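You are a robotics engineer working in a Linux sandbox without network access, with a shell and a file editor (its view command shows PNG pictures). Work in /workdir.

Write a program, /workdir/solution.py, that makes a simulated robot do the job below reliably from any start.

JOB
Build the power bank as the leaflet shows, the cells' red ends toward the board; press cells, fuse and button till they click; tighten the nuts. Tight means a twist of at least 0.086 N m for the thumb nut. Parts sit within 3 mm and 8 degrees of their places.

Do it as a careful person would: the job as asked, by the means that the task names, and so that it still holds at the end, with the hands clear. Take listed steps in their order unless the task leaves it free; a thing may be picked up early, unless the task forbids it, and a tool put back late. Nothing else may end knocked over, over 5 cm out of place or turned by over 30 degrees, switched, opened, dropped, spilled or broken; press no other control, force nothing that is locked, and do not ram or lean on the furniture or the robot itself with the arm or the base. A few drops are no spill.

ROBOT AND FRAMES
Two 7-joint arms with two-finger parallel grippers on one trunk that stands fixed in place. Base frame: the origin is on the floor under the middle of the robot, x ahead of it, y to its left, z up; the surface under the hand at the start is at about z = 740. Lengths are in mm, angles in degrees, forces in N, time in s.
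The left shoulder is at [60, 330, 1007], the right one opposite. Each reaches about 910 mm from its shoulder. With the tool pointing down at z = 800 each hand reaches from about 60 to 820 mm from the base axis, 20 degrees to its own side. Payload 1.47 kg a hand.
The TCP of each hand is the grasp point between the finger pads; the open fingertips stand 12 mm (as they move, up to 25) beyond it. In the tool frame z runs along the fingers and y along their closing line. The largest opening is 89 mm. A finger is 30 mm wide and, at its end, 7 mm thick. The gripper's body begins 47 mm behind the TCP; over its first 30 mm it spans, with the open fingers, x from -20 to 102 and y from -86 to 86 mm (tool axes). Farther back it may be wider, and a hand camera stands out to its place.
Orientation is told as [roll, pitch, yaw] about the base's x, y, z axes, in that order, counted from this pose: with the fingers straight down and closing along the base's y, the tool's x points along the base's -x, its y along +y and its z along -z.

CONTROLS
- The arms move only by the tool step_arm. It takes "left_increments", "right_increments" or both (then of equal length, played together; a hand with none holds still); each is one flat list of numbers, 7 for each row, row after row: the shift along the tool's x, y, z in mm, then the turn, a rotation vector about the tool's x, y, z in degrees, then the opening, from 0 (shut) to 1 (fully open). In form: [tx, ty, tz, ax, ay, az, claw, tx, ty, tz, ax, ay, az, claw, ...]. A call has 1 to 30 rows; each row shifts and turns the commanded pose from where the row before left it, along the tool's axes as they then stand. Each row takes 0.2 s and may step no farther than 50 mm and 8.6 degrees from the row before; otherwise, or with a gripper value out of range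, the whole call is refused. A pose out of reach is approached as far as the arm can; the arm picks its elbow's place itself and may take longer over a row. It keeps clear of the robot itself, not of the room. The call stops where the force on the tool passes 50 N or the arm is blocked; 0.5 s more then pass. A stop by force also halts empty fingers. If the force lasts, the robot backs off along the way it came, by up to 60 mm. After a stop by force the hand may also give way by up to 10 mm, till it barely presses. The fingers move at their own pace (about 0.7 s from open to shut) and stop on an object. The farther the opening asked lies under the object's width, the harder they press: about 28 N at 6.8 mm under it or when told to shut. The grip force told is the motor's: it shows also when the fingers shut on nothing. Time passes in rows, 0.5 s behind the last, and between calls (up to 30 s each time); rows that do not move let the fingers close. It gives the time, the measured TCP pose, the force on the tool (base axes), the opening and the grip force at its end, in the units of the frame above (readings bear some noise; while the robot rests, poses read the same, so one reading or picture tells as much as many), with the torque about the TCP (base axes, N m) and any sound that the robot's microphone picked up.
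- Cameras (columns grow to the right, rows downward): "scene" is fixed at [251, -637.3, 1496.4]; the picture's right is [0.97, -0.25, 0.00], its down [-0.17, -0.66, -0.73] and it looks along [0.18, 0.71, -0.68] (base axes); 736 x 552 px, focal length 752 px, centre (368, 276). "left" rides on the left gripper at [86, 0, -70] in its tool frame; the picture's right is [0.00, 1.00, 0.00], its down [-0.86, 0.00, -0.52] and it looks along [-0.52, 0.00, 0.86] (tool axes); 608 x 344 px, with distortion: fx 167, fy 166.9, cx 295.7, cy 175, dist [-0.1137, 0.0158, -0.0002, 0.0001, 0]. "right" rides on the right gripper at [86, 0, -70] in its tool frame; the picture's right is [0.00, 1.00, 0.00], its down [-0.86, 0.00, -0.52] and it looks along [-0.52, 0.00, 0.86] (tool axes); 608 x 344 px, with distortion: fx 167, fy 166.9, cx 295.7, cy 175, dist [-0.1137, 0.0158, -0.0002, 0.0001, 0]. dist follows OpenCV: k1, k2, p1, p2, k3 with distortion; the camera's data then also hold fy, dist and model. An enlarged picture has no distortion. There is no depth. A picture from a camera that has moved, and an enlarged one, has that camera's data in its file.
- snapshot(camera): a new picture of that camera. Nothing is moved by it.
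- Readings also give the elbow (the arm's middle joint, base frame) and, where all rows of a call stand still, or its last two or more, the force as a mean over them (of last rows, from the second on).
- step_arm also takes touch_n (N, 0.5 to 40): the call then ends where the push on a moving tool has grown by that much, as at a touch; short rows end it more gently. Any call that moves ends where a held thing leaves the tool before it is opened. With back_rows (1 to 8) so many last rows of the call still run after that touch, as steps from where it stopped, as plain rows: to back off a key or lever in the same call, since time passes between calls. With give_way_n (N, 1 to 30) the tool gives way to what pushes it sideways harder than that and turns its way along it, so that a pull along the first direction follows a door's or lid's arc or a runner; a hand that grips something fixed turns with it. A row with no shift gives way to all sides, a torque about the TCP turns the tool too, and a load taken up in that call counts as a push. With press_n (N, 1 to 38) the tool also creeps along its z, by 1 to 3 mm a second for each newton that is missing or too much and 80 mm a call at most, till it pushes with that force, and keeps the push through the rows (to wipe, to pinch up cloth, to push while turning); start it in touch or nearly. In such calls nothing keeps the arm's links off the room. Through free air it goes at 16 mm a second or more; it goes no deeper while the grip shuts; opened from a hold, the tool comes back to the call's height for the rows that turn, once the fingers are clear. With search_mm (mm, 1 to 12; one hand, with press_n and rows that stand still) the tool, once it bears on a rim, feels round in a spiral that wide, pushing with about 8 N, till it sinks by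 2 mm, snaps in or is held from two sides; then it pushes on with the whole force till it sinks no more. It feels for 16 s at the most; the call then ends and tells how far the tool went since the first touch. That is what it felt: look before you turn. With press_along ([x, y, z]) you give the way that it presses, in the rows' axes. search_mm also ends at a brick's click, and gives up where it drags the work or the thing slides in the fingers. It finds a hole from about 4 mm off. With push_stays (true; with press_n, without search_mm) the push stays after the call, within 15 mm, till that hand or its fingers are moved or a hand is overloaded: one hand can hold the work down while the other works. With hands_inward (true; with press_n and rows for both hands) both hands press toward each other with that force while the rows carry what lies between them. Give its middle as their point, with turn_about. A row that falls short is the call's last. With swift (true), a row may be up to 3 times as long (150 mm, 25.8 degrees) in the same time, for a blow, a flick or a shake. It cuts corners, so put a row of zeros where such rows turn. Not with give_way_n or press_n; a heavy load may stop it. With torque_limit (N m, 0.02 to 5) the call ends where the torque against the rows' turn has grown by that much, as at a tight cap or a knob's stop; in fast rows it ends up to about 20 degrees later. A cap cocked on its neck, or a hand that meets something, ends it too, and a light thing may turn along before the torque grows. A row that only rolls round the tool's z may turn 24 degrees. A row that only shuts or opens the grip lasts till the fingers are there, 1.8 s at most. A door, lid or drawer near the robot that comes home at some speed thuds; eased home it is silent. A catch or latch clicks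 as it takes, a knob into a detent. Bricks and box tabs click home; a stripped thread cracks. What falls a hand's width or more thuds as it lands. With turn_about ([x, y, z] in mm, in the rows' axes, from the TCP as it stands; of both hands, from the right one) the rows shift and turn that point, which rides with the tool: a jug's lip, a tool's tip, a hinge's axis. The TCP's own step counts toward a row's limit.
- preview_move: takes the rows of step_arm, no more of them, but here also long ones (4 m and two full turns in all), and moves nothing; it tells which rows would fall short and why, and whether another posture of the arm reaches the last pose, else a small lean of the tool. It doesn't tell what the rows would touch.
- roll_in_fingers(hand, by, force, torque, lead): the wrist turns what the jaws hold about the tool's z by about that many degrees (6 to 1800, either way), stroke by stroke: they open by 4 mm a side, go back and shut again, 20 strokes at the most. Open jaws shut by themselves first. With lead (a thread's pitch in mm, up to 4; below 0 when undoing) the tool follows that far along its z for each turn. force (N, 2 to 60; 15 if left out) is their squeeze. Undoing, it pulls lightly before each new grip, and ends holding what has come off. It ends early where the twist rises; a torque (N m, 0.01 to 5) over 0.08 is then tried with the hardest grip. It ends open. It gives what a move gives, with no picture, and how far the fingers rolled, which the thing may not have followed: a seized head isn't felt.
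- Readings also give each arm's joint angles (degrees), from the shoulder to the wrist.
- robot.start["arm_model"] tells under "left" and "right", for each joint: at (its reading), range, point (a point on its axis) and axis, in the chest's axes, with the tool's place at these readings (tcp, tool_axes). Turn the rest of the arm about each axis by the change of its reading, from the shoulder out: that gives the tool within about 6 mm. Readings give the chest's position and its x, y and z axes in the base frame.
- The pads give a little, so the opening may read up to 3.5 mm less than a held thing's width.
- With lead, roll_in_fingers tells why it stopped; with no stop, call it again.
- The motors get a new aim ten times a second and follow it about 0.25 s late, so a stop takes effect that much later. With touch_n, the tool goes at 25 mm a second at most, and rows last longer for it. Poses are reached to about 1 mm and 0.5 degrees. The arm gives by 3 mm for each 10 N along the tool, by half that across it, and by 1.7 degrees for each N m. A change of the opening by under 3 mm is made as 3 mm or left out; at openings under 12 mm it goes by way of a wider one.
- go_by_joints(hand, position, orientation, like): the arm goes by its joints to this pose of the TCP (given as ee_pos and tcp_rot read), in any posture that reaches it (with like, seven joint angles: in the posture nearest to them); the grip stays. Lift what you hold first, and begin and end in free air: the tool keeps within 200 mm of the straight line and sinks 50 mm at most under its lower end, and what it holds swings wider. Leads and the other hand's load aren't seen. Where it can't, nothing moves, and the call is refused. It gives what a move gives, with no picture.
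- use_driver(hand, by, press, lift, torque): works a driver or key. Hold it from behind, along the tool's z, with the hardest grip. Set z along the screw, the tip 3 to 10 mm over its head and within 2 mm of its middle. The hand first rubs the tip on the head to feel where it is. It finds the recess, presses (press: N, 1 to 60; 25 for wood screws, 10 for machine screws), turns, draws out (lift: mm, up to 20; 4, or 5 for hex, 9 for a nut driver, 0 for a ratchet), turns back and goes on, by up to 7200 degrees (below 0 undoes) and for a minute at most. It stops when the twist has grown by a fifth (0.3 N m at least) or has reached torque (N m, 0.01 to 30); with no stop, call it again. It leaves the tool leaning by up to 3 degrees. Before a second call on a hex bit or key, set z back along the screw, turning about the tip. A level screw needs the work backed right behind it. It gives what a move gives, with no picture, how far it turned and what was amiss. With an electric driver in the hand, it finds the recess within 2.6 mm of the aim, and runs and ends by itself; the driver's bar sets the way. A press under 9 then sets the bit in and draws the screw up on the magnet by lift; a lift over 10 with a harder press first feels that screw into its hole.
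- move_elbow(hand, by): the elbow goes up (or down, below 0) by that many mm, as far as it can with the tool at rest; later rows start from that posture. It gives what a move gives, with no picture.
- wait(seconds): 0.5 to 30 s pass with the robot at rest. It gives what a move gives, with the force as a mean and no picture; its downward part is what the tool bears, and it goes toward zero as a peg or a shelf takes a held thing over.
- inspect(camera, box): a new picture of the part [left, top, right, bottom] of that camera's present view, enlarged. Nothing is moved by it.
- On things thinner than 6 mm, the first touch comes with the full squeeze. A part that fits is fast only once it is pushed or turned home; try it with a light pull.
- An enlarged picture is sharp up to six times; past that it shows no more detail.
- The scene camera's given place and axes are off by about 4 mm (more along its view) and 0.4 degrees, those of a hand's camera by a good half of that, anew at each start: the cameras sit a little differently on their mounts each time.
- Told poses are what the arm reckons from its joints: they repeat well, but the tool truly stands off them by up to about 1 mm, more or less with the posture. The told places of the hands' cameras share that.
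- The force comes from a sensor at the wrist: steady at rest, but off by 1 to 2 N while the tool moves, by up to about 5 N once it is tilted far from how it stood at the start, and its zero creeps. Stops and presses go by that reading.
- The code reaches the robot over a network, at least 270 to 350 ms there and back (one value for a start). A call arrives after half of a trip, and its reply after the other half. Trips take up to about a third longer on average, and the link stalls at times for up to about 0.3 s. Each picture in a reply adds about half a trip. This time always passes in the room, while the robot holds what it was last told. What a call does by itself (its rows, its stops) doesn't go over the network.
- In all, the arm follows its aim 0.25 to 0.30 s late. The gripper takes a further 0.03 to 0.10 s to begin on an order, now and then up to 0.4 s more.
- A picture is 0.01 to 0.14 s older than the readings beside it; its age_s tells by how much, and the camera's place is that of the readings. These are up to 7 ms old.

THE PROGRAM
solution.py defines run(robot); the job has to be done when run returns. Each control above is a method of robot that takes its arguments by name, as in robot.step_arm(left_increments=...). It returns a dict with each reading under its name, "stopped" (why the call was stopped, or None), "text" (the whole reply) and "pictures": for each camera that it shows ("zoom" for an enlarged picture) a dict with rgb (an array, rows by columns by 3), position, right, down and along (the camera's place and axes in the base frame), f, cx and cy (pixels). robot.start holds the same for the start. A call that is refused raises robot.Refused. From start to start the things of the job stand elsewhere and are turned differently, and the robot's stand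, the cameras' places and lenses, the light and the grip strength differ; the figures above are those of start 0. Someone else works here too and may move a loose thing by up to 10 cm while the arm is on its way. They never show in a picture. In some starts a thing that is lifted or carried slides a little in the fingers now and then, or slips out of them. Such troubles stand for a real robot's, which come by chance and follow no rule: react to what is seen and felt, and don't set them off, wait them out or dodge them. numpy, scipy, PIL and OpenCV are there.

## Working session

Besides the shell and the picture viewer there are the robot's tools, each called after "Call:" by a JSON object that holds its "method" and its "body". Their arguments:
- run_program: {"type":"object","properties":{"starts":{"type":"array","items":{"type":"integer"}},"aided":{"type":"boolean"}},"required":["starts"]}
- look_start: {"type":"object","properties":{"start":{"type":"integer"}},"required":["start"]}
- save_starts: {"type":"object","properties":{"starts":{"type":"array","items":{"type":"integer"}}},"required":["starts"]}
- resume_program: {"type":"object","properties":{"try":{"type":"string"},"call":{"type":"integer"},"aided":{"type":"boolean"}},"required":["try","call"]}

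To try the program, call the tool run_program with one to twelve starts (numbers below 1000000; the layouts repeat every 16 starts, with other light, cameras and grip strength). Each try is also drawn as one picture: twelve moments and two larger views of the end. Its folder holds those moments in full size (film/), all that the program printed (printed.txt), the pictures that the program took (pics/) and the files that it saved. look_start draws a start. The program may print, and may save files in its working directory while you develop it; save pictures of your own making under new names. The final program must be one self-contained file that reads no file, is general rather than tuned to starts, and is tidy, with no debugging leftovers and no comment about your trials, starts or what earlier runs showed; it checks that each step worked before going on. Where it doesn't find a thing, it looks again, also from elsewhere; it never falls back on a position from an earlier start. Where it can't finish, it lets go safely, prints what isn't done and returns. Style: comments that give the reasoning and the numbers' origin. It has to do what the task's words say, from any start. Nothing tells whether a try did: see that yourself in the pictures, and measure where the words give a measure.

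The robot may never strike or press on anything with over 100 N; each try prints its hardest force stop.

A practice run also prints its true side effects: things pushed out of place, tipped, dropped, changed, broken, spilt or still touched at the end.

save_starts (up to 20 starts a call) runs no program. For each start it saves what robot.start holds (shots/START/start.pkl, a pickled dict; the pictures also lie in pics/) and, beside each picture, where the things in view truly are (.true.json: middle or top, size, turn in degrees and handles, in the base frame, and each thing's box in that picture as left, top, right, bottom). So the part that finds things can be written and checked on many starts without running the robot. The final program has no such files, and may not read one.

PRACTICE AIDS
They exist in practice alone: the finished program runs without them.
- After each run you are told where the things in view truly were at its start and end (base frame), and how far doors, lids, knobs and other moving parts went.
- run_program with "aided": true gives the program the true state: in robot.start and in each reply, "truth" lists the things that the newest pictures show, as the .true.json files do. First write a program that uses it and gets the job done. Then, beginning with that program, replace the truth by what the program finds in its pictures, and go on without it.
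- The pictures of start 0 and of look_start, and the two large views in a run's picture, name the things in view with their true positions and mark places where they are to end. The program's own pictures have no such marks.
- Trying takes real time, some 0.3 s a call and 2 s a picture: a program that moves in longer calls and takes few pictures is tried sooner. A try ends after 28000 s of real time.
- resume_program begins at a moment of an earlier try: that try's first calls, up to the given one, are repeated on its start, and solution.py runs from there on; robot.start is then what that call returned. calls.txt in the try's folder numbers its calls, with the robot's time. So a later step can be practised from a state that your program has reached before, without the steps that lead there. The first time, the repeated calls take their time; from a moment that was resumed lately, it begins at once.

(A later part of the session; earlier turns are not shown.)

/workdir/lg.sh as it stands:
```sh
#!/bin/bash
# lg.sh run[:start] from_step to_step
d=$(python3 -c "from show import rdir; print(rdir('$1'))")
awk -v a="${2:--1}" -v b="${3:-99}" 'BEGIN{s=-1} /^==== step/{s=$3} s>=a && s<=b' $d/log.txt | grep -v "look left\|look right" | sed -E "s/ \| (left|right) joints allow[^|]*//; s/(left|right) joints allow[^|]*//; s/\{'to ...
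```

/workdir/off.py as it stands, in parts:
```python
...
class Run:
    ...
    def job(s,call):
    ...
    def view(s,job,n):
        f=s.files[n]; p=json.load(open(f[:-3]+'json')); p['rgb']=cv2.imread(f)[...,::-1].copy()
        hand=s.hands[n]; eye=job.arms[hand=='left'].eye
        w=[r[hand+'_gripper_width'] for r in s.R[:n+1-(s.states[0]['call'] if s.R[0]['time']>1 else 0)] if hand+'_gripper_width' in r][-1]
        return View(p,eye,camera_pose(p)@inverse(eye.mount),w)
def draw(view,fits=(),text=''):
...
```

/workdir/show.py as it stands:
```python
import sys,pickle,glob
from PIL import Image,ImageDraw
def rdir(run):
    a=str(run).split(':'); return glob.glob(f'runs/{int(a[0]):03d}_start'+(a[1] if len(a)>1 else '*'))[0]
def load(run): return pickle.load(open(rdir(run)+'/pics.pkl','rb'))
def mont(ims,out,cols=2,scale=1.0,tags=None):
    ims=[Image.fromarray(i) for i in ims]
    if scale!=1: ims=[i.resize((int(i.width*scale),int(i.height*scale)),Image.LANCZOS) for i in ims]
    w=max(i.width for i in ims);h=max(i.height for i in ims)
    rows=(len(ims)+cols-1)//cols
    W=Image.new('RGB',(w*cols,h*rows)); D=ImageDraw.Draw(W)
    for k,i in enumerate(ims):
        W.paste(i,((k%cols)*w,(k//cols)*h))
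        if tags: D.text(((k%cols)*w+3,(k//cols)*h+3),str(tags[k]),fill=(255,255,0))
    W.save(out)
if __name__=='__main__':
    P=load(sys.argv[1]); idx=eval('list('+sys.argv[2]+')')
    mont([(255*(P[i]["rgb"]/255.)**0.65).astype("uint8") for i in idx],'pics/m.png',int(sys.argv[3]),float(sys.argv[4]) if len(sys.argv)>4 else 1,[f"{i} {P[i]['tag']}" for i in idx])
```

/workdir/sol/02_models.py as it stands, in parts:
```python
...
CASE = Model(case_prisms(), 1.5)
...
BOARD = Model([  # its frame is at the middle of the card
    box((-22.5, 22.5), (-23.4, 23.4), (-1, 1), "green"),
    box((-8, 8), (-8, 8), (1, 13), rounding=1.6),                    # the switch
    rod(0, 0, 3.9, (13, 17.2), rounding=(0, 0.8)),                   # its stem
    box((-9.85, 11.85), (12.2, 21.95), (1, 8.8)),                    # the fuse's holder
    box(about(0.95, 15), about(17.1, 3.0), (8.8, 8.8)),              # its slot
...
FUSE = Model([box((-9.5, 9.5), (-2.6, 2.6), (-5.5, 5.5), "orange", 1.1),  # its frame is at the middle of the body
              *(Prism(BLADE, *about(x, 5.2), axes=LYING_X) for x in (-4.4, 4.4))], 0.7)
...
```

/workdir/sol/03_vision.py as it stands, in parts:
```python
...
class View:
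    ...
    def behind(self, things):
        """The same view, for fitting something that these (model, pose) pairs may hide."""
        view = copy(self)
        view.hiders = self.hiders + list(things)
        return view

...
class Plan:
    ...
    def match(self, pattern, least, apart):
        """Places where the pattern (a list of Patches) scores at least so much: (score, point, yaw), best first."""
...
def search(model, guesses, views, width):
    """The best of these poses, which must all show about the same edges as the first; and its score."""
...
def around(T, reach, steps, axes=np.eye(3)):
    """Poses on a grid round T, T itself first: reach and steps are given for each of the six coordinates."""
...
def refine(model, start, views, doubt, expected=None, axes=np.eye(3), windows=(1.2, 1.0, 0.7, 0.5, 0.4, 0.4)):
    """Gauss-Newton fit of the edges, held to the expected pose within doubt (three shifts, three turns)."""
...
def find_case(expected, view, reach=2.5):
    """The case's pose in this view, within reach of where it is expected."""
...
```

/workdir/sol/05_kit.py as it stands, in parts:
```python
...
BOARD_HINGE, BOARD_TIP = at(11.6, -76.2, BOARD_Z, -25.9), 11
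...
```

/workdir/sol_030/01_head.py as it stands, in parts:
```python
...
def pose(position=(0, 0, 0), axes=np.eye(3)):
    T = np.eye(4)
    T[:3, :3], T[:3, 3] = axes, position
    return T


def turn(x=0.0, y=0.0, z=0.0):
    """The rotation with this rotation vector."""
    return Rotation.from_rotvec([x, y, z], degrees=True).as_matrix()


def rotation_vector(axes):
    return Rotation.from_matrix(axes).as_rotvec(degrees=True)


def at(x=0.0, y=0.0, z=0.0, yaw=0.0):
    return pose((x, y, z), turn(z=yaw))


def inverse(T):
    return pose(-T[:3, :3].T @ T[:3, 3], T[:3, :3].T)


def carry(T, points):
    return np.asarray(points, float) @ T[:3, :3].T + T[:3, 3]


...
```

```bash
cd /workdir; cat > fl.sh <<'E'
#!/bin/bash
W=260 ./lg.sh $1 1 1 | sed -n '/VARIANT/,$p' | grep -v "pic \|EXPECT" | sed -E "s/'press_along': \[[^]]*\]//; s/'name': //; s/'centre': //; s/'foot_top_z': //; s/ J3 [-0-9]* J7 [-0-9]*//; s/'press_n': /P/; s/circuit //; s/orange //" | awk '/TRUTH/{printf "%s", substr($0,8); if(++k%2==0) print ""; next} {print}' | head -${2:-16} | cut -c1-${3:-210}
E
chmod +x fl.sh; for s in 27 28 29 31 32 33 36 37 38 39 42; do echo "== $s"; ./fl.sh 31:$s 17 | grep -v "T3\|^#[0-9]* t[0-9.]* [lr] 1 "; done
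```

```text
== 27
VARIANT 8 (0 0)
  @ lowered 5.87 [ 0.36  0.13 -5.87] 
 touch {'board' [460.0 30.0 766.0] 'yaw': -91.0 'tilt': 12 [750.0 782.0]} touch {'fuse' [477.0 29.0 772.0] 'yaw': -91.0 'tilt': 0 [763.0 780.0]}
#100 t234.3 r 2 {P4 } [465.7 29.6 799.9] [0.1 0.6 179.4] F [-0.7 -1.2 4.6] w 18.7 
#101 t236.2 r 5 {P4 } [472.1 26.3 800.6] [-5.0 -9.5 179.9] F [-1.7 -0.5 5.7] w 18.7 
#102 t237.5 r 2 {P14 } [471.9 27.0 799.0] [-5.1 -9.2 179.9] F [-0.9 -0.9 10.0] w 18.7 
  @ fuse sank 1.67 [ 0.07 -0.56  1.67] 
 started True {'board' [461.0 31.0 766.0] 'yaw': -91.0 'tilt': 12 [750.0 782.0]} started True {'fuse' [478.0 30.0 769.0] 'yaw': -91.0 'tilt': 11 [759.0 778.0]}
#104 t239.5 r 2 {P22 } [471.4 27.5 795.6] [-4.7 -9.0 179.9] F [-2.1 -2.1 17.7] w 18.7 | heard: snap
#105 t240.9 r 2 {P2 } [471.1 27.1 796.1] [-4.8 -9.4 179.9] F [0.1 0.6 4.7] w 18.7 
#107 t243.9 r 2  [470.7 26.3 823.4] [-4.8 -9.4 179.9] F [-0.5 0.3 -0.1] w 24.0 
#108 t245.4 r 3  [475.6 30.2 839.6] [-0.1 -0.1 179.9] F [-0.4 0.3 0.0] w 88.8 
  @ sight [459.36  30.25 754.76   0.03  -0.14 -90.19] 0.7 [0.1  0.02 0.13] [d023]
  @ check [-0.52 -0.81  0.31  0.    0.2  -0.02] 0.89 0.77 [d024]
== 28
VARIANT 9 (0 0)
  @ lowered 6.48 [ 0.28 -0.44 -6.48] 
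 touch {'board' [409.0 -68.0 764.0] 'yaw': -90.0 'tilt': 0 [754.0 774.0]} touch {'fuse' [426.0 -68.0 773.0] 'yaw': -90.0 'tilt': 1 [764.0 782.0]}
#99 t233.0 r 2 {P4 } [416.1 -68.0 799.8] [-0.1 0.4 179.9] F [0.0 -1.7 5.9] w 18.6 
#100 t235.0 r 5 {P4 } [422.5 -71.0 800.6] [-4.8 -9.6 -179.7] F [-1.1 -1.4 6.7] w 18.6 
#101 t236.3 r 2 {P14 } [422.5 -71.0 800.5] [-4.8 -9.3 -179.7] F [-1.6 -3.5 14.1] w 18.6 
  @ fuse sank 0.1 [0.02 0.01 0.1 ] 
#102 t253.3 r 2 {P14  'search_mm': 2.5} [419.4 -72.7 795.7] [-4.2 -8.8 -177.8] F [1.2 0.2 1.1] w 18.6 | the right tool went since the first touch: [-3.1 -1.8 -4.
  @ fuse sank 5.19 [-2.25  2.13  5.19] 
 started True {'board' [409.0 -70.0 765.0] 'yaw': -89.0 'tilt': 9 [751.0 780.0]} started True {'fuse' [426.0 -70.0 767.0] 'yaw': -89.0 'tilt': 8 [757.0 777.0]}
#104 t255.3 r 2 {P22 } [419.5 -72.4 795.3] [-3.6 -8.3 -177.9] F [-2.9 -4.2 20.4] w 18.6 
#105 t256.8 r 2 {P28 } [419.5 -72.4 794.9] [-3.4 -8.1 -178.0] F [-4.9 -6.3 29.0] w 18.6 
#106 t258.2 r 2 {P34 } [419.8 -72.3 794.8] [-3.1 -7.9 -178.1] F [-6.7 -8.3 37.5] w 18.6 
#107 t259.7 r 2 {P2 } [419.9 -72.6 795.4] [-4.0 -8.5 -177.8] F [1.5 -0.7 3.9] w 18.6 
== 29
VARIANT 10 (0 0)
  @ lowered 6.44 [ 0.27  0.   -6.44] 
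 touch {'board' [557.0 -118.0 764.0] 'yaw': -90.0 'tilt': 0 [754.0 774.0]} touch {'fuse' [573.0 -118.0 773.0] 'yaw': -90.0 'tilt': 0 [764.0 781.0]}
#164 t348.6 r 2 {P4 } [561.9 -117.7 800.9] [-0.3 0.4 -180.0] F [-0.6 0.2 4.8] w 18.8 
#165 t350.4 r 5 {P4 } [569.8 -121.3 801.4] [-4.6 -9.6 -179.7] F [-0.3 -0.7 4.9] w 18.8 
#166 t351.6 r 2 {P14 } [569.9 -121.2 801.1] [-4.7 -9.2 -179.8] F [0.1 -2.1 11.3] w 18.8 
  @ fuse sank 0.29 [ 0.15 -0.08  0.29] 
#167 t359.3 r 2 {P14  'search_mm': 2.5} [569.7 -124.3 795.7] [-4.2 -8.3 -179.7] F [0.4 1.1 0.3] w 18.8 | the right tool went since the first touch: [-0.4 -3.4 -5.
  @ fuse sank 5.38 [0.84 3.44 5.38] 
 started True {'board' [559.0 -121.0 766.0] 'yaw': -90.0 'tilt': 11 [750.0 782.0]} started True {'fuse' [576.0 -123.0 767.0] 'yaw': -90.0 'tilt': 9 [757.0 777.0]}
#169 t361.0 r 2 {P22 } [570.2 -123.8 795.5] [-3.9 -7.6 -179.8] F [-2.5 -1.0 17.0] w 18.8 
#170 t362.2 r 2 {P28 } [570.4 -123.5 795.3] [-3.6 -7.3 -179.9] F [-6.4 -3.2 28.5] w 18.8 
#171 t363.5 r 2 {P34 } [570.5 -123.1 795.1] [-3.4 -7.0 -180.0] F [-6.6 -4.5 34.8] w 18.8 
#172 t364.8 r 2 {P2 } [570.5 -123.3 795.6] [-4.1 -7.7 -179.7] F [1.1 1.5 8.5] w 18.8 
== 31
VARIANT 11 (0 0)
  @ lowered 7.24 [ 0.28  0.61 -7.24] 
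 touch {'board' [410.0 30.0 765.0] 'yaw': -90.0 'tilt': 5 [752.0 777.0]} touch {'fuse' [427.0 30.0 773.0] 'yaw': -90.0 'tilt': 1 [764.0 781.0]}
#86 t209.7 r 2 {P4 } [416.2 30.1 800.6] [-0.2 -0.1 -179.5] F [-0.9 -1.2 4.0] w 18.7 
#87 t211.6 r 5 {P4 } [422.3 27.7 801.5] [-5.0 -9.9 -179.2] F [-1.1 0.1 4.6] w 18.7 
#88 t212.8 r 2 {P14 } [422.3 27.9 801.3] [-5.0 -9.6 -179.3] F [-3.9 -4.0 15.6] w 18.7 
  @ fuse sank 0.21 [ 0.04 -0.18  0.21] 
#89 t229.9 r 2 {P14  'search_mm': 2.5} [413.7 24.3 796.5] [-7.2 -8.0 -175.0] F [-2.3 2.0 7.2] w 19.1 | the right tool went since the first touch: [-8.6 -3.3 -4.4]
  @ fuse sank 6.1 [-7.66  3.83  6.1 ] 
 started True {'board' [411.0 30.0 766.0] 'yaw': -90.0 'tilt': 12 [750.0 782.0]} started True {'fuse' [424.0 29.0 770.0] 'yaw': -88.0 'tilt': 27 [760.0 780.0]}
#91 t231.8 r 2 {P22 } [412.7 24.3 794.8] [-7.1 -7.5 -175.1] F [-5.3 -2.8 20.1] w 19.1 
#92 t233.0 r 2 {P28 } [412.3 24.9 794.0] [-7.2 -7.4 -175.2] F [-7.6 -6.0 28.9] w 19.1 
#93 t234.3 r 2 {P34 } [411.3 25.4 792.8] [-7.3 -7.4 -175.0] F [-9.1 -6.6 34.5] w 19.1 
#94 t235.6 r 2 {P2 } [411.6 24.7 793.7] [-7.2 -8.2 -174.9] F [-4.0 2.1 6.9] w 19.1 
== 32
VARIANT 2 (0 1.3)
  @ lowered 7.06 [ 0.16 -0.44 -7.06] 
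 touch {'board' [409.0 -19.0 764.0] 'yaw': -90.0 'tilt': 0 [754.0 773.0]} touch {'fuse' [425.0 -17.0 773.0] 'yaw': -90.0 'tilt': 0 [764.0 782.0]}
#83 t191.6 r 2 {P4 } [415.4 -16.6 800.9] [-0.2 0.4 -180.0] F [0.2 -0.5 4.9] w 18.7 
#84 t193.5 r 5 {P4 } [422.2 -19.9 801.9] [-4.7 -9.3 -179.7] F [0.2 -1.6 5.9] w 18.7 
#85 t194.8 r 2 {P14 } [422.2 -19.7 801.8] [-4.6 -9.2 -179.8] F [-1.8 -2.8 13.3] w 18.7 
  @ fuse sank 0.11 [ 0.02 -0.19  0.11] 
#86 t206.9 r 2 {P14  'search_mm': 2.5} [416.2 -26.5 799.7] [-6.0 -8.6 -177.0] F [4.6 1.0 6.1] w 19.2 | the right tool went since the first touch: [-6.0 -6.9 -2.0]
  @ fuse sank 2.6 [-5.6  6.8  2.6] 
 started True {'board' [409.0 -21.0 766.0] 'yaw': -90.0 'tilt': 12 [750.0 782.0]} started True {'fuse' [424.0 -23.0 771.0] 'yaw': -89.0 'tilt': 10 [761.0 780.0]}
#88 t208.7 r 2 {P22 } [414.9 -25.8 797.9] [-5.9 -8.5 -177.1] F [0.2 -3.6 20.1] w 19.2 
#89 t209.9 r 2 {P28 } [412.3 -25.5 794.3] [-5.9 -8.4 -177.0] F [-1.9 -3.1 24.2] w 19.2 
#90 t211.3 r 2 {P34 } [412.4 -24.7 793.3] [-6.0 -8.2 -177.1] F [-3.4 -5.8 33.6] w 19.2 
#91 t212.6 r 2 {P2 } [411.9 -26.0 793.6] [-6.0 -9.2 -176.8] F [0.6 1.8 5.4] w 19.2 
== 33
VARIANT 0 (-1.8 0)
  @ lowered 6.73 [-0.01 -0.23 -6.73] 
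 touch {'board' [558.0 -170.0 764.0] 'yaw': -90.0 'tilt': 2 [753.0 775.0]} touch {'fuse' [573.0 -171.0 773.0] 'yaw': -90.0 'tilt': 0 [764.0 782.0]}
#94 t231.7 r 2 {P4 } [561.4 -170.7 800.9] [0.4 0.1 180.0] F [-0.2 -0.8 4.5] w 18.9 
#95 t233.6 r 5 {P4 } [568.2 -174.0 801.8] [-4.6 -9.8 -179.6] F [-0.7 -0.7 5.5] w 18.9 
#96 t234.8 r 2 {P14 } [568.9 -173.7 801.3] [-4.6 -9.5 -179.6] F [-0.9 -1.6 12.4] w 18.9 
  @ fuse sank 0.4 [ 0.78 -0.26  0.4 ] 
#97 t241.8 r 2 {P14  'search_mm': 2.5} [568.9 -174.8 795.2] [-4.5 -8.5 -179.3] F [0.1 -0.1 0.7] w 18.9 | the right tool went since the first touch: [0.1 -0.9 -6.1
  @ fuse sank 6.3 [1.81 1.31 6.3 ] 
 started True {'board' [559.0 -171.0 766.0] 'yaw': -90.0 'tilt': 12 [750.0 782.0]} started True {'fuse' [576.0 -173.0 766.0] 'yaw': -90.0 'tilt': 12 [756.0 776.0]}
#99 t243.4 r 2 {P2 } [569.0 -174.7 795.1] [-4.4 -8.5 -179.3] F [-0.4 0.1 2.4] w 18.9 
#101 t246.1 r 2  [568.5 -175.2 825.2] [-4.4 -8.4 -179.3] F [0.0 0.0 0.0] w 24.0 
#102 t247.6 r 3  [573.6 -170.4 838.0] [-0.3 -0.2 -179.5] F [-0.2 0.1 -0.2] w 88.8 
  @ sight [ 556.11 -170.21  754.1    -0.12   -0.04  -89.52] 0.72 [0.1  0.02 0.13] [d020]
== 36
VARIANT 3 (0 -1.3)
  @ lowered 6.09 [ 0.55  0.15 -6.09] 
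 touch {'board' [410.0 -120.0 766.0] 'yaw': -91.0 'tilt': 12 [750.0 782.0]} touch {'fuse' [426.0 -122.0 771.0] 'yaw': -90.0 'tilt': 0 [762.0 780.0]}
#89 t215.7 l 2 {P4 } [416.1 -122.7 802.0] [0.1 0.1 -179.9] F [0.5 0.0 4.6] w 18.8 
#90 t217.6 l 5 {P4 } [422.8 -126.1 804.2] [-4.7 -9.7 -179.5] F [-1.4 2.0 6.8] w 18.8 
#91 t218.8 l 2 {P14 } [422.7 -126.1 803.9] [-4.4 -9.4 -179.6] F [-1.2 2.1 12.4] w 18.8 
  @ fuse sank 0.31 [-0.05  0.02  0.31] 
#92 t231.0 l 2 {P14  'search_mm': 2.5} [416.5 -121.5 803.3] [-4.6 -9.4 -176.3] F [0.3 -0.4 0.8] w 19.1 | the left tool went since the first touch: [-6.1 4.5 -0.3
  @ fuse sank 2.32 [-6.02 -4.48  2.32] 
 started True {'board' [409.0 -119.0 765.0] 'yaw': -89.0 'tilt': 8 [751.0 779.0]} started True {'fuse' [424.0 -119.0 772.0] 'yaw': -88.0 'tilt': 11 [762.0 782.0]}
#94 t232.9 l 2 {P22 } [416.3 -123.2 801.7] [-4.1 -8.6 -176.4] F [0.7 -1.1 12.3] w 19.1 
#95 t234.1 l 2 {P28 } [411.5 -122.4 793.3] [-4.3 -8.9 -176.4] F [-3.2 1.0 16.2] w 19.1 
#96 t235.4 l 2 {P34 } [411.3 -122.7 793.1] [-4.1 -8.4 -176.3] F [-5.5 5.5 32.5] w 19.1 
#97 t236.7 l 2 {P2 } [411.7 -122.8 793.4] [-4.1 -9.1 -176.5] F [-1.9 -2.0 8.4] w 19.1 
== 37
VARIANT 4 (-1.2 -1.2)
  @ lowered 5.83 [ 0.78  0.94 -5.83] 
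 touch {'board' [409.0 -19.0 765.0] 'yaw': -90.0 'tilt': 8 [751.0 779.0]} touch {'fuse' [426.0 -21.0 772.0] 'yaw': -90.0 'tilt': 1 [763.0 781.0]}
#86 t215.3 l 2 {P4 } [415.6 -19.6 799.3] [-0.1 0.1 -179.9] F [1.3 -0.5 2.8] w 18.7 
#87 t217.2 l 5 {P4 } [421.5 -22.4 799.7] [-4.6 -9.9 -179.5] F [-0.6 -0.7 3.8] w 18.7 
#88 t218.6 l 2 {P14 } [421.4 -22.3 799.2] [-4.6 -9.6 -179.5] F [-1.4 1.0 12.6] w 18.7 
  @ fuse sank 0.52 [-0.01 -0.06  0.52] 
#89 t235.7 l 2 {P14  'search_mm': 2.5} [416.1 -22.8 798.4] [-4.4 -9.4 -178.9] F [4.7 0.4 5.6] w 18.7 | the left tool went since the first touch: [-5.4 -0.3 0.2]
  @ fuse sank 2.17 [-5.1   0.53  2.17] 
 started True {'board' [407.0 -21.0 764.0] 'yaw': -90.0 'tilt': 3 [753.0 775.0]} started True {'fuse' [423.0 -22.0 770.0] 'yaw': -90.0 'tilt': 7 [760.0 779.0]}
#91 t237.6 l 2 {P22 } [416.0 -23.0 797.5] [-4.2 -8.9 -178.9] F [4.1 2.0 19.0] w 18.7 
#92 t238.9 l 2 {P28 } [415.4 -22.8 794.2] [-4.0 -8.7 -178.9] F [4.4 1.3 22.2] w 18.7 
#93 t240.3 l 2 {P34 } [415.2 -23.0 790.0] [-4.1 -8.5 -179.0] F [4.6 1.6 26.0] w 18.7 
#94 t241.6 l 2 {P2 } [414.6 -22.0 790.7] [-4.0 -9.2 -179.0] F [7.6 -2.0 4.3] w 18.7 
== 38
VARIANT 5 (0 0)
  @ lowered 6.49 [ 0.7   0.54 -6.49] 
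 touch {'board' [558.0 -69.0 765.0] 'yaw': -90.0 'tilt': 6 [752.0 778.0]} touch {'fuse' [575.0 -69.0 772.0] 'yaw': -90.0 'tilt': 1 [763.0 781.0]}
#121 t264.9 l 2 {P4 } [563.6 -69.6 800.8] [0.0 0.0 179.7] F [1.0 -1.8 3.2] w 18.7 
#122 t266.8 l 5 {P4 } [570.6 -73.6 800.6] [-4.8 -9.6 180.0] F [1.1 -2.1 4.8] w 18.7 
#123 t268.0 l 2 {P14 } [570.3 -73.4 798.8] [-4.7 -9.3 179.9] F [2.8 -1.9 8.4] w 18.7 
  @ fuse sank 1.84 [ 0.   -0.05  1.84] 
 started True {'board' [559.0 -69.0 766.0] 'yaw': -90.0 'tilt': 12 [750.0 782.0]} started True {'fuse' [576.0 -70.0 769.0] 'yaw': -90.0 'tilt': 10 [759.0 779.0]}
#125 t269.9 l 2 {P22 } [569.6 -72.9 795.5] [-4.3 -9.0 179.8] F [3.1 -2.0 13.8] w 18.7 | heard: snap
#126 t271.1 l 2 {P2 } [569.7 -73.0 795.7] [-4.5 -9.5 179.9] F [2.1 -2.4 5.7] w 18.7 
#128 t274.1 l 2  [568.1 -71.1 822.4] [-4.6 -10.0 180.0] F [-0.2 -0.9 -0.5] w 24.0 
#129 t275.6 l 3  [574.7 -71.9 840.4] [-0.3 0.2 -179.9] F [0.0 -0.6 0.3] w 88.9 
  @ sight [557.95 -71.02 754.9   -0.05  -0.09 -90.45] 0.74 [0.1  0.02 0.13] [d022]
  @ check [-0.45 -0.8   0.21  0.02  0.29  0.31] 0.91 0.74 [d023]
== 39
VARIANT 1 (1.5 0)
  @ lowered 7.27 [ 0.68  0.14 -7.27] 
 touch {'board' [559.0 -70.0 765.0] 'yaw': -90.0 'tilt': 7 [752.0 779.0]} touch {'fuse' [578.0 -71.0 772.0] 'yaw': -90.0 'tilt': 0 [764.0 781.0]}
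#109 t249.9 l 2 {P4 } [568.4 -71.5 801.2] [0.2 -0.1 180.0] F [0.9 -0.7 4.1] w 18.7 
#110 t251.8 l 5 {P4 } [573.0 -74.7 801.9] [-4.8 -10.4 -179.9] F [-4.6 2.3 6.2] w 18.7 
#111 t253.2 l 2 {P14 } [572.7 -74.9 801.3] [-4.6 -10.0 -179.9] F [-5.2 2.4 12.4] w 18.7 
  @ fuse sank 0.63 [-0.19  0.25  0.63] 
#112 t270.3 l 2 {P14  'search_mm': 2.5} [569.1 -73.0 797.2] [-4.6 -9.9 179.9] F [-0.7 0.4 8.2] w 18.7 | the left tool went since the first touch: [-3.4 2.1 -3.9
  @ fuse sank 5.45 [-2.98 -1.26  5.45] 
 started True {'board' [560.0 -70.0 766.0] 'yaw': -90.0 'tilt': 12 [750.0 782.0]} started True {'fuse' [576.0 -71.0 769.0] 'yaw': -90.0 'tilt': 4 [759.0 778.0]}
#114 t272.1 l 2 {P22 } [569.4 -72.7 796.5] [-4.0 -9.4 178.7] F [0.5 0.0 17.9] w 19.1 
#115 t273.4 l 2 {P28 } [569.4 -72.6 795.1] [-3.6 -9.1 178.6] F [0.1 0.3 24.5] w 19.1 
#116 t274.8 l 2 {P34 } [569.3 -72.5 794.8] [-3.1 -8.7 178.4] F [-0.5 1.2 32.4] w 19.1 
#117 t276.1 l 2 {P2 } [569.2 -72.7 794.9] [-3.7 -9.8 178.6] F [-0.2 0.2 12.4] w 19.1 
== 42
VARIANT 7 (0 0)
  @ lowered 6.02 [ 0.72  0.44 -6.02] 
 touch {'board' [508.0 -70.0 765.0] 'yaw': -90.0 'tilt': 6 [752.0 778.0]} touch {'fuse' [524.0 -70.0 772.0] 'yaw': -90.0 'tilt': 4 [763.0 781.0]}
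#102 t243.8 l 2 {P4 } [513.0 -70.1 800.6] [0.0 0.1 180.0] F [1.3 -0.7 2.8] w 18.8 
#103 t245.6 l 5 {P4 } [520.3 -73.5 801.0] [-4.7 -10.0 -179.5] F [1.0 0.3 4.7] w 18.8 
#104 t246.9 l 2 {P14 } [519.9 -73.2 799.2] [-4.5 -9.7 -179.6] F [2.0 -0.9 8.7] w 18.8 
  @ fuse sank 1.86 [-0.08 -0.15  1.86] 
 started True {'board' [509.0 -70.0 766.0] 'yaw': -90.0 'tilt': 12 [750.0 782.0]} started True {'fuse' [526.0 -71.0 769.0] 'yaw': -90.0 'tilt': 7 [759.0 778.0]}
#106 t248.6 l 2 {P22 } [519.0 -73.3 795.4] [-4.3 -9.4 -179.6] F [2.5 -1.7 13.0] w 18.8 | heard: snap
#107 t249.9 l 2 {P2 } [518.9 -73.1 795.6] [-4.4 -9.7 -179.6] F [3.2 -2.1 4.9] w 18.8 
#109 t252.8 l 2  [517.4 -71.6 822.5] [-5.0 -10.0 -179.5] F [0.2 -0.4 -0.5] w 24.0 
#110 t254.2 l 3  [523.9 -70.2 839.4] [-0.2 -0.1 -179.4] F [-0.2 -0.1 0.1] w 88.8 
  @ sight [507.62 -69.71 755.45  -0.04  -0.03 -90.15] 0.71 [0.1  0.02 0.13] [d022]
  @ check [-0.02 -0.46  0.12 -0.02  0.1   0.3 ] 0.84 0.71 [d023]
```

```bash
cd /workdir; cat > t30.py <<'E'
from off import *
ims=[]
for run in [f'30:{s}' for s in (28,29,32,33,34,36,37,39)]+[f'31:{s}' for s in (27,28,29,31,32,33,36,37,38,39,42)]:
    r=Run(run); first=True
    for i,l in enumerate(r.log):
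        if l.startswith('  @ in hand'):
            v=np.array(re.findall(r'\[([^]]*)\]',l)[1].split(),float); held=pose(v[:3],turn(*v[3:]))
        if l.startswith('  @ sight'):
            v=np.array(re.findall(r'\[([^]]*)\]',l)[0].split(),float); board=pose(v[:3],turn(*v[3:]))
        if l.startswith('  @ lowered'): low=l
        m=re.match(r'  @ pic (touch|leant|started|F14)',l)
        if not m: continue
        if m[1]=='touch':
            if not first: break
            first=False
        if m[1] in('started',): continue
        n=int(re.match(r'#(\d+)',r.log[i-1])[1]); job=r.job(n); v=r.view(job,n); arm=job.arms[r.hands[n]=='left']
        F=v.tool@held
        f=refine(FUSE,F,[v],(0.3,0.5,0.5,1,1,1),F,v.tool[:3,:3])
        hinge=arm.case@BOARD_HINGE; vb=v.behind([(FUSE,f.pose),(CASE,arm.case)])
        best=None
        for a in (0,3,6,9,12):
            B=hinge@pose(axes=turn(y=a))@inverse(hinge)@board
            B,s=search(BOARD,around(B,(1.5,1.5,0,0,0,1),(.5,.5,1,1,1,1)),[vb],0.6)
            b=refine(BOARD,B,[vb],(1,1,0.3,1.5,1.5,1))
            if best is None or b.match>best.match: best=b
        rel=inverse(best.pose)@f.pose; tips=carry(rel,(0,0,-11.9))
        print(run,r.hands[n][0],m[1],'tips-slot',np.round(tips-(0.95,17.1,8.8),2),'rot',np.round(rotation_vector((rel@(at(yaw=180) if rel[0,0]<0 else at()))[:3,:3]),1),'tilt %.0f'%np.degrees(np.arccos(best.pose[2,2])),'m %.2f %.2f'%(f.match,best.match),low[11:] if m[1]=='touch' else '')
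        if m[1]=='touch' and len(ims)<8: ims.append(draw(vb,[(BOARD,best.pose)],run))
cv2.imwrite('pics/m.png',np.vstack([np.hstack(ims[i:i+2]) for i in range(0,4,2)])[...,::-1])
E
python3 t30.py
```

```text
30:28 r touch tips-slot [-1.25 -0.59 -0.45] rot [ 0.6 -1.7 -0.7] tilt 4 m 0.75 0.78  5.92 [ 1.12  0.19 -5.92] 
30:28 r leant tips-slot [-1.27  1.06 -0.38] rot [-2.1  1.9 -1.5] tilt 8 m 0.42 0.76 
30:28 r F14 tips-slot [-2.29  0.51 -0.66] rot [3.6 0.3 0. ] tilt 12 m 0.40 0.78 
30:29 r touch tips-slot [-1.72 -1.25  1.5 ] rot [5.2 0.3 0.2] tilt 5 m 0.77 0.72  7.0 [ 0.64 -0.14 -7.  ] 
30:29 r leant tips-slot [-1.68  0.52  1.07] rot [10.6 -3.8  0. ] tilt 10 m 0.75 0.80 
30:29 r F14 tips-slot [-1.48  2.51  1.9 ] rot [15.4 -4.2  0.8] tilt 12 m 0.53 0.78 
30:32 r touch tips-slot [-1.3  -0.84  0.42] rot [ 0.5  0.8 -0.7] tilt 0 m 0.75 0.67  6.29 [-0.62 -0.27 -6.29] 
30:32 r leant tips-slot [-0.57 -1.66  0.11] rot [ 8.2 -5.2  0.3] tilt 13 m 0.64 0.78 
30:32 r F14 tips-slot [ 0.04 -0.52 -2.05] rot [ 9.7 -4.6 -0.6] tilt 13 m 0.56 0.74 
30:33 r touch tips-slot [-0.4  -1.14 -1.34] rot [ 9.4 -4.6  0.6] tilt 11 m 0.72 0.75  5.36 [ 1.34 -0.17 -5.36] 
30:33 r leant tips-slot [ 0.09 -0.84 -0.8 ] rot [-0.5 -0.6  0. ] tilt 11 m 0.43 0.73 
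30:33 r F14 tips-slot [-0.4   0.06 -3.33] rot [ 3.7 -0.6  1.2] tilt 11 m 0.36 0.76 
30:34 r touch tips-slot [-0.28 -0.19 -0.36] rot [ 8.7 -4.4  0.4] tilt 10 m 0.73 0.74  4.65 [ 1.07 -0.54 -4.65] 
30:34 r leant tips-slot [ 0.36 -1.25 -0.64] rot [ 6.3 -5.9  0.3] tilt 11 m 0.64 0.75 
30:34 r F14 tips-slot [ 0.12  0.55 -1.84] rot [12.7 -5.   0.3] tilt 12 m 0.55 0.76 
30:36 l touch tips-slot [ 0.56 -0.36  0.64] rot [ 8.3 -5.9  1.3] tilt 11 m 0.68 0.72  6.24 [ 0.74  0.6  -6.24] 
30:36 l F14 tips-slot [-0.02  2.56  0.69] rot [17.8 -5.3  1.3] tilt 12 m 0.50 0.75 
30:37 l touch tips-slot [-1.07 -0.97  0.59] rot [ 6.3 -4.1 -0.9] tilt 11 m 0.55 0.80  6.54 [ 0.93  0.67 -6.54] 
30:37 l leant tips-slot [-0.53 -0.29  0.85] rot [-0.9  0.3 -1.5] tilt 12 m 0.43 0.80 
30:37 l F14 tips-slot [ 0.05  0.55 -1.27] rot [ 2.7  0.6 -2.3] tilt 12 m 0.41 0.78 
30:39 l touch tips-slot [-0.5  -1.01  0.08] rot [ 7.  -4.4  0.2] tilt 12 m 0.61 0.77  5.87 [ 0.68  0.01 -5.87] 
30:39 l leant tips-slot [-0.09 -0.13 -0.07] rot [ 1.1 -0.3 -0.3] tilt 12 m 0.36 0.80 
30:39 l F14 tips-slot [ 0.04 -0.39 -2.31] rot [ 1.9 -0.3  0.2] tilt 12 m 0.37 0.79 
31:27 r touch tips-slot [-0.86 -0.94  0.12] rot [ 7.6 -2.7 -1.6] tilt 11 m 0.55 0.71  5.87 [ 0.36  0.13 -5.87] 
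31:28 r touch tips-slot [-1.88  0.01 -0.28] rot [ 1.6  0.5 -0.7] tilt 1 m 0.75 0.74  6.48 [ 0.28 -0.44 -6.48] 
31:29 r touch tips-slot [-1.69 -0.55  0.57] rot [ 2.   2.  -1.6] tilt 0 m 0.85 0.72  6.44 [ 0.27  0.   -6.44] 
31:31 r touch tips-slot [-1.66  0.47  0.94] rot [ 5.1 -1.5  0.1] tilt 5 m 0.71 0.77  7.24 [ 0.28  0.61 -7.24] 
31:32 r touch tips-slot [-2.99 -0.43  1.07] rot [-1.2  0.3  0.6] tilt 0 m 0.75 0.72  7.06 [ 0.16 -0.44 -7.06] 
31:33 r touch tips-slot [ 0.16 -2.39 -0.21] rot [ 5.7 -1.5  1.1] tilt 2 m 0.77 0.71  6.73 [-0.01 -0.23 -6.73] 
31:36 l touch tips-slot [ 1.57 -0.77  0.15] rot [ 7.6 -5.1  0.9] tilt 11 m 0.63 0.73  6.09 [ 0.55  0.15 -6.09] 
31:37 l touch tips-slot [0.43 0.48 0.54] rot [ 9.1 -2.8  0.1] tilt 8 m 0.68 0.79  5.83 [ 0.78  0.94 -5.83] 
31:38 l touch tips-slot [-0.94  0.43  0.22] rot [ 8.7 -2.6  0.5] tilt 6 m 0.72 0.82  6.49 [ 0.7   0.54 -6.49] 
31:39 l touch tips-slot [-0.06  3.42  1.49] rot [ 9.9 -4.3  1.2] tilt 7 m 0.52 0.79  7.27 [ 0.68  0.14 -7.27] 
31:42 l touch tips-slot [-0.65 -1.09  0.7 ] rot [ 3.1 -2.5  0. ] tilt 6 m 0.68 0.76  6.02 [ 0.72  0.44 -6.02] 
```

View /workdir/pics/m.png

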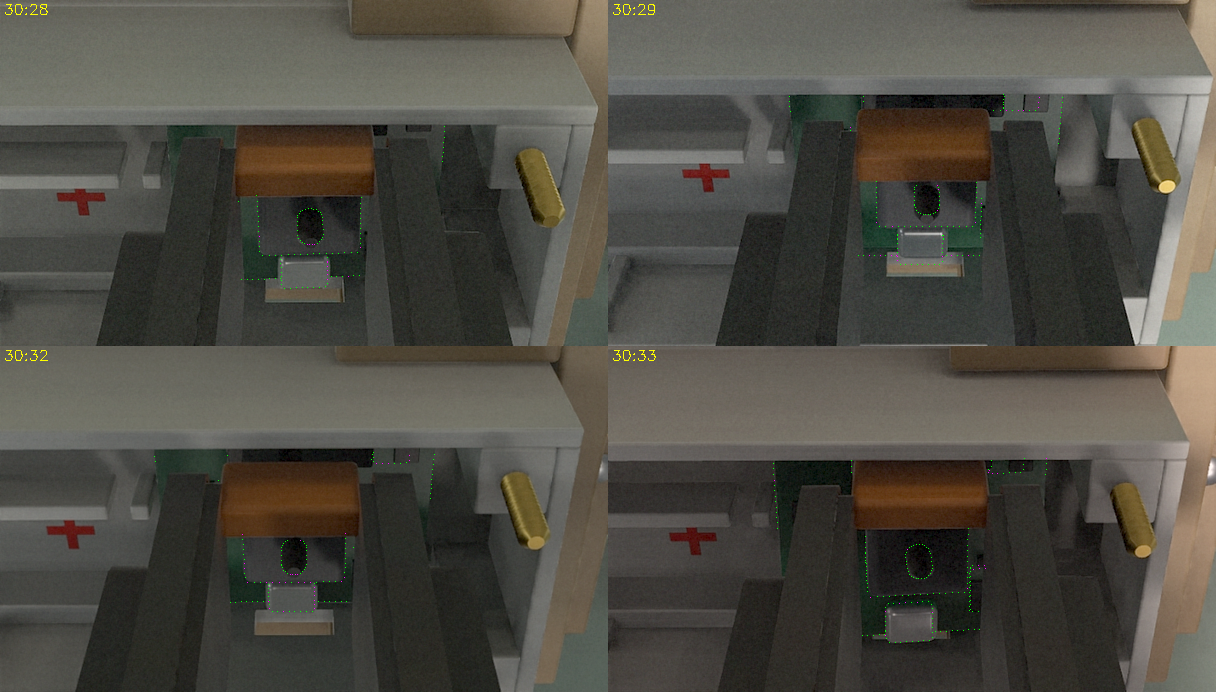

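```bash
cd /workdir; cat > t31.py <<'E'
from off import *
ims=[]
for run in [f'31:{s}' for s in (27,28,29,31,32,33,36,37,38,39,42)]:
    r=Run(run)
    for i,l in enumerate(r.log):
        if l.startswith('  @ in hand'):
            v=np.array(re.findall(r'\[([^]]*)\]',l)[1].split(),float); held=pose(v[:3],turn(*v[3:])); n0=int(re.match(r'#(\d+)',r.log[i-1])[1]); hl=l
        if l.startswith('  @ sight'):
            v=np.array(re.findall(r'\[([^]]*)\]',l)[0].split(),float); board=pose(v[:3],turn(*v[3:])); sl=l
        if not l.startswith('  @ pic touch'): continue
        n=int(re.match(r'#(\d+)',r.log[i-1])[1]); job=r.job(n); v=r.view(job,n); v0=r.view(job,n0); arm=job.arms[r.hands[n]=='left']
        F=v.tool@held
        f=refine(FUSE,F,[v],(0.3,2,0.5,1,1,1),F,v.tool[:3,:3]); f0=refine(FUSE,v0.tool@held,[v0],(0.3,2,0.5,1,1,1),v0.tool@held,v0.tool[:3,:3])
        hinge=arm.case@BOARD_HINGE; vb=v.behind([(FUSE,f.pose),(CASE,arm.case)])
        best=None
        for a in (0,3,6,9,12):
            B=hinge@pose(axes=turn(y=a))@inverse(hinge)@board
            B,s=search(BOARD,around(B,(1.5,1.5,0,0,0,1),(.5,.5,1,1,1,1)),[vb],0.6)
            b=refine(BOARD,B,[vb],(1,1,0.3,1.5,1.5,1))
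            if best is None or b.match>best.match: best=b
        c0=find_case(arm.case,v0.behind([(FUSE,f0.pose),(BOARD,board)])); c1=find_case(arm.case,v.behind([(FUSE,f.pose),(BOARD,best.pose)]))
        print(run,r.hands[n][0],'held y %.2f hover free %.2f touch free %.2f'%(held[1,3],(inverse(v0.tool)@f0.pose)[1,3],(inverse(v.tool)@f.pose)[1,3]),'held rot',np.round(rotation_vector(held[:3,:3]),1),
              '| board y sight %.2f touch %.2f tilt %.0f'%(board[1,3],best.pose[1,3],np.degrees(np.arccos(best.pose[2,2]))),'| case y %.2f %.2f'%(c0.pose[1,3],c1.pose[1,3]),'| tips y %.2f slot y %.2f'%(carry(F,(0,0,-11.9))[1],carry(board,(0.95,17.1,8.8))[1]))
        if run in('31:28','31:29'): ims+=[draw(v0.behind([(FUSE,f0.pose),(CASE,arm.case)]),[(BOARD,board)],run),draw(v0,[(FUSE,v0.tool@held)],run)]
        break
cv2.imwrite('pics/m.png',cv2.resize(np.vstack([np.hstack(ims[i:i+2]) for i in range(0,4,2)])[...,::-1],None,fx=1.4,fy=1.4))
E
python3 t31.py
```

```text
31:27 r held y 0.31 hover free 0.41 touch free 0.22 held rot [127.1 127.1   0.3] | board y sight 30.29 touch 30.66 tilt 11 | case y 105.11 105.11 | tips y 29.42 slot y 29.21
31:28 r held y 0.64 hover free 0.73 touch free 0.66 held rot [-127.2 -127.2    0.2] | board y sight -68.05 touch -67.67 tilt 1 | case y 6.19 6.33 | tips y -66.91 slot y -68.93
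31:29 r held y 0.71 hover free 0.89 touch free 0.90 held rot [127.2 127.2   0.2] | board y sight -117.16 touch -117.66 tilt 0 | case y -43.05 -43.44 | tips y -116.79 slot y -118.06
31:31 r held y 0.74 hover free 0.80 touch free 0.84 held rot [-127.1 -127.1    0.4] | board y sight 30.58 touch 30.05 tilt 5 | case y 105.02 104.59 | tips y 30.34 slot y 29.73
31:32 r held y 0.29 hover free 0.32 touch free 0.34 held rot [127.2 127.2   0.1] | board y sight -17.97 touch -18.06 tilt 0 | case y 56.16 56.01 | tips y -16.28 slot y -18.94
31:33 r held y -0.08 hover free -0.36 touch free -0.31 held rot [-127.2 -127.2    0.1] | board y sight -169.42 touch -169.15 tilt 2 | case y -94.39 -94.21 | tips y -170.38 slot y -170.33
31:36 l held y -0.22 hover free -0.46 touch free -0.25 held rot [-127.2 -127.2    0.2] | board y sight -119.76 touch -119.70 tilt 11 | case y -45.21 -45.19 | tips y -123.12 slot y -120.73
31:37 l held y 0.54 hover free 0.59 touch free 0.64 held rot [-127.2 -127.2    0.2] | board y sight -16.90 touch -17.38 tilt 8 | case y 57.24 56.84 | tips y -19.40 slot y -17.82
31:38 l held y 0.56 hover free 0.61 touch free 0.58 held rot [-127.2 -127.2    0.2] | board y sight -69.18 touch -69.16 tilt 6 | case y 4.83 4.98 | tips y -69.69 slot y -70.24
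31:39 l held y -0.00 hover free 0.05 touch free -0.10 held rot [-127.2 -127.2    0.3] | board y sight -70.21 touch -70.06 tilt 7 | case y 4.35 4.17 | tips y -71.60 slot y -71.19
31:42 l held y 0.30 hover free 0.31 touch free 0.34 held rot [-127.2 -127.2    0.3] | board y sight -69.02 touch -68.89 tilt 6 | case y 5.34 5.35 | tips y -69.81 slot y -69.95
```

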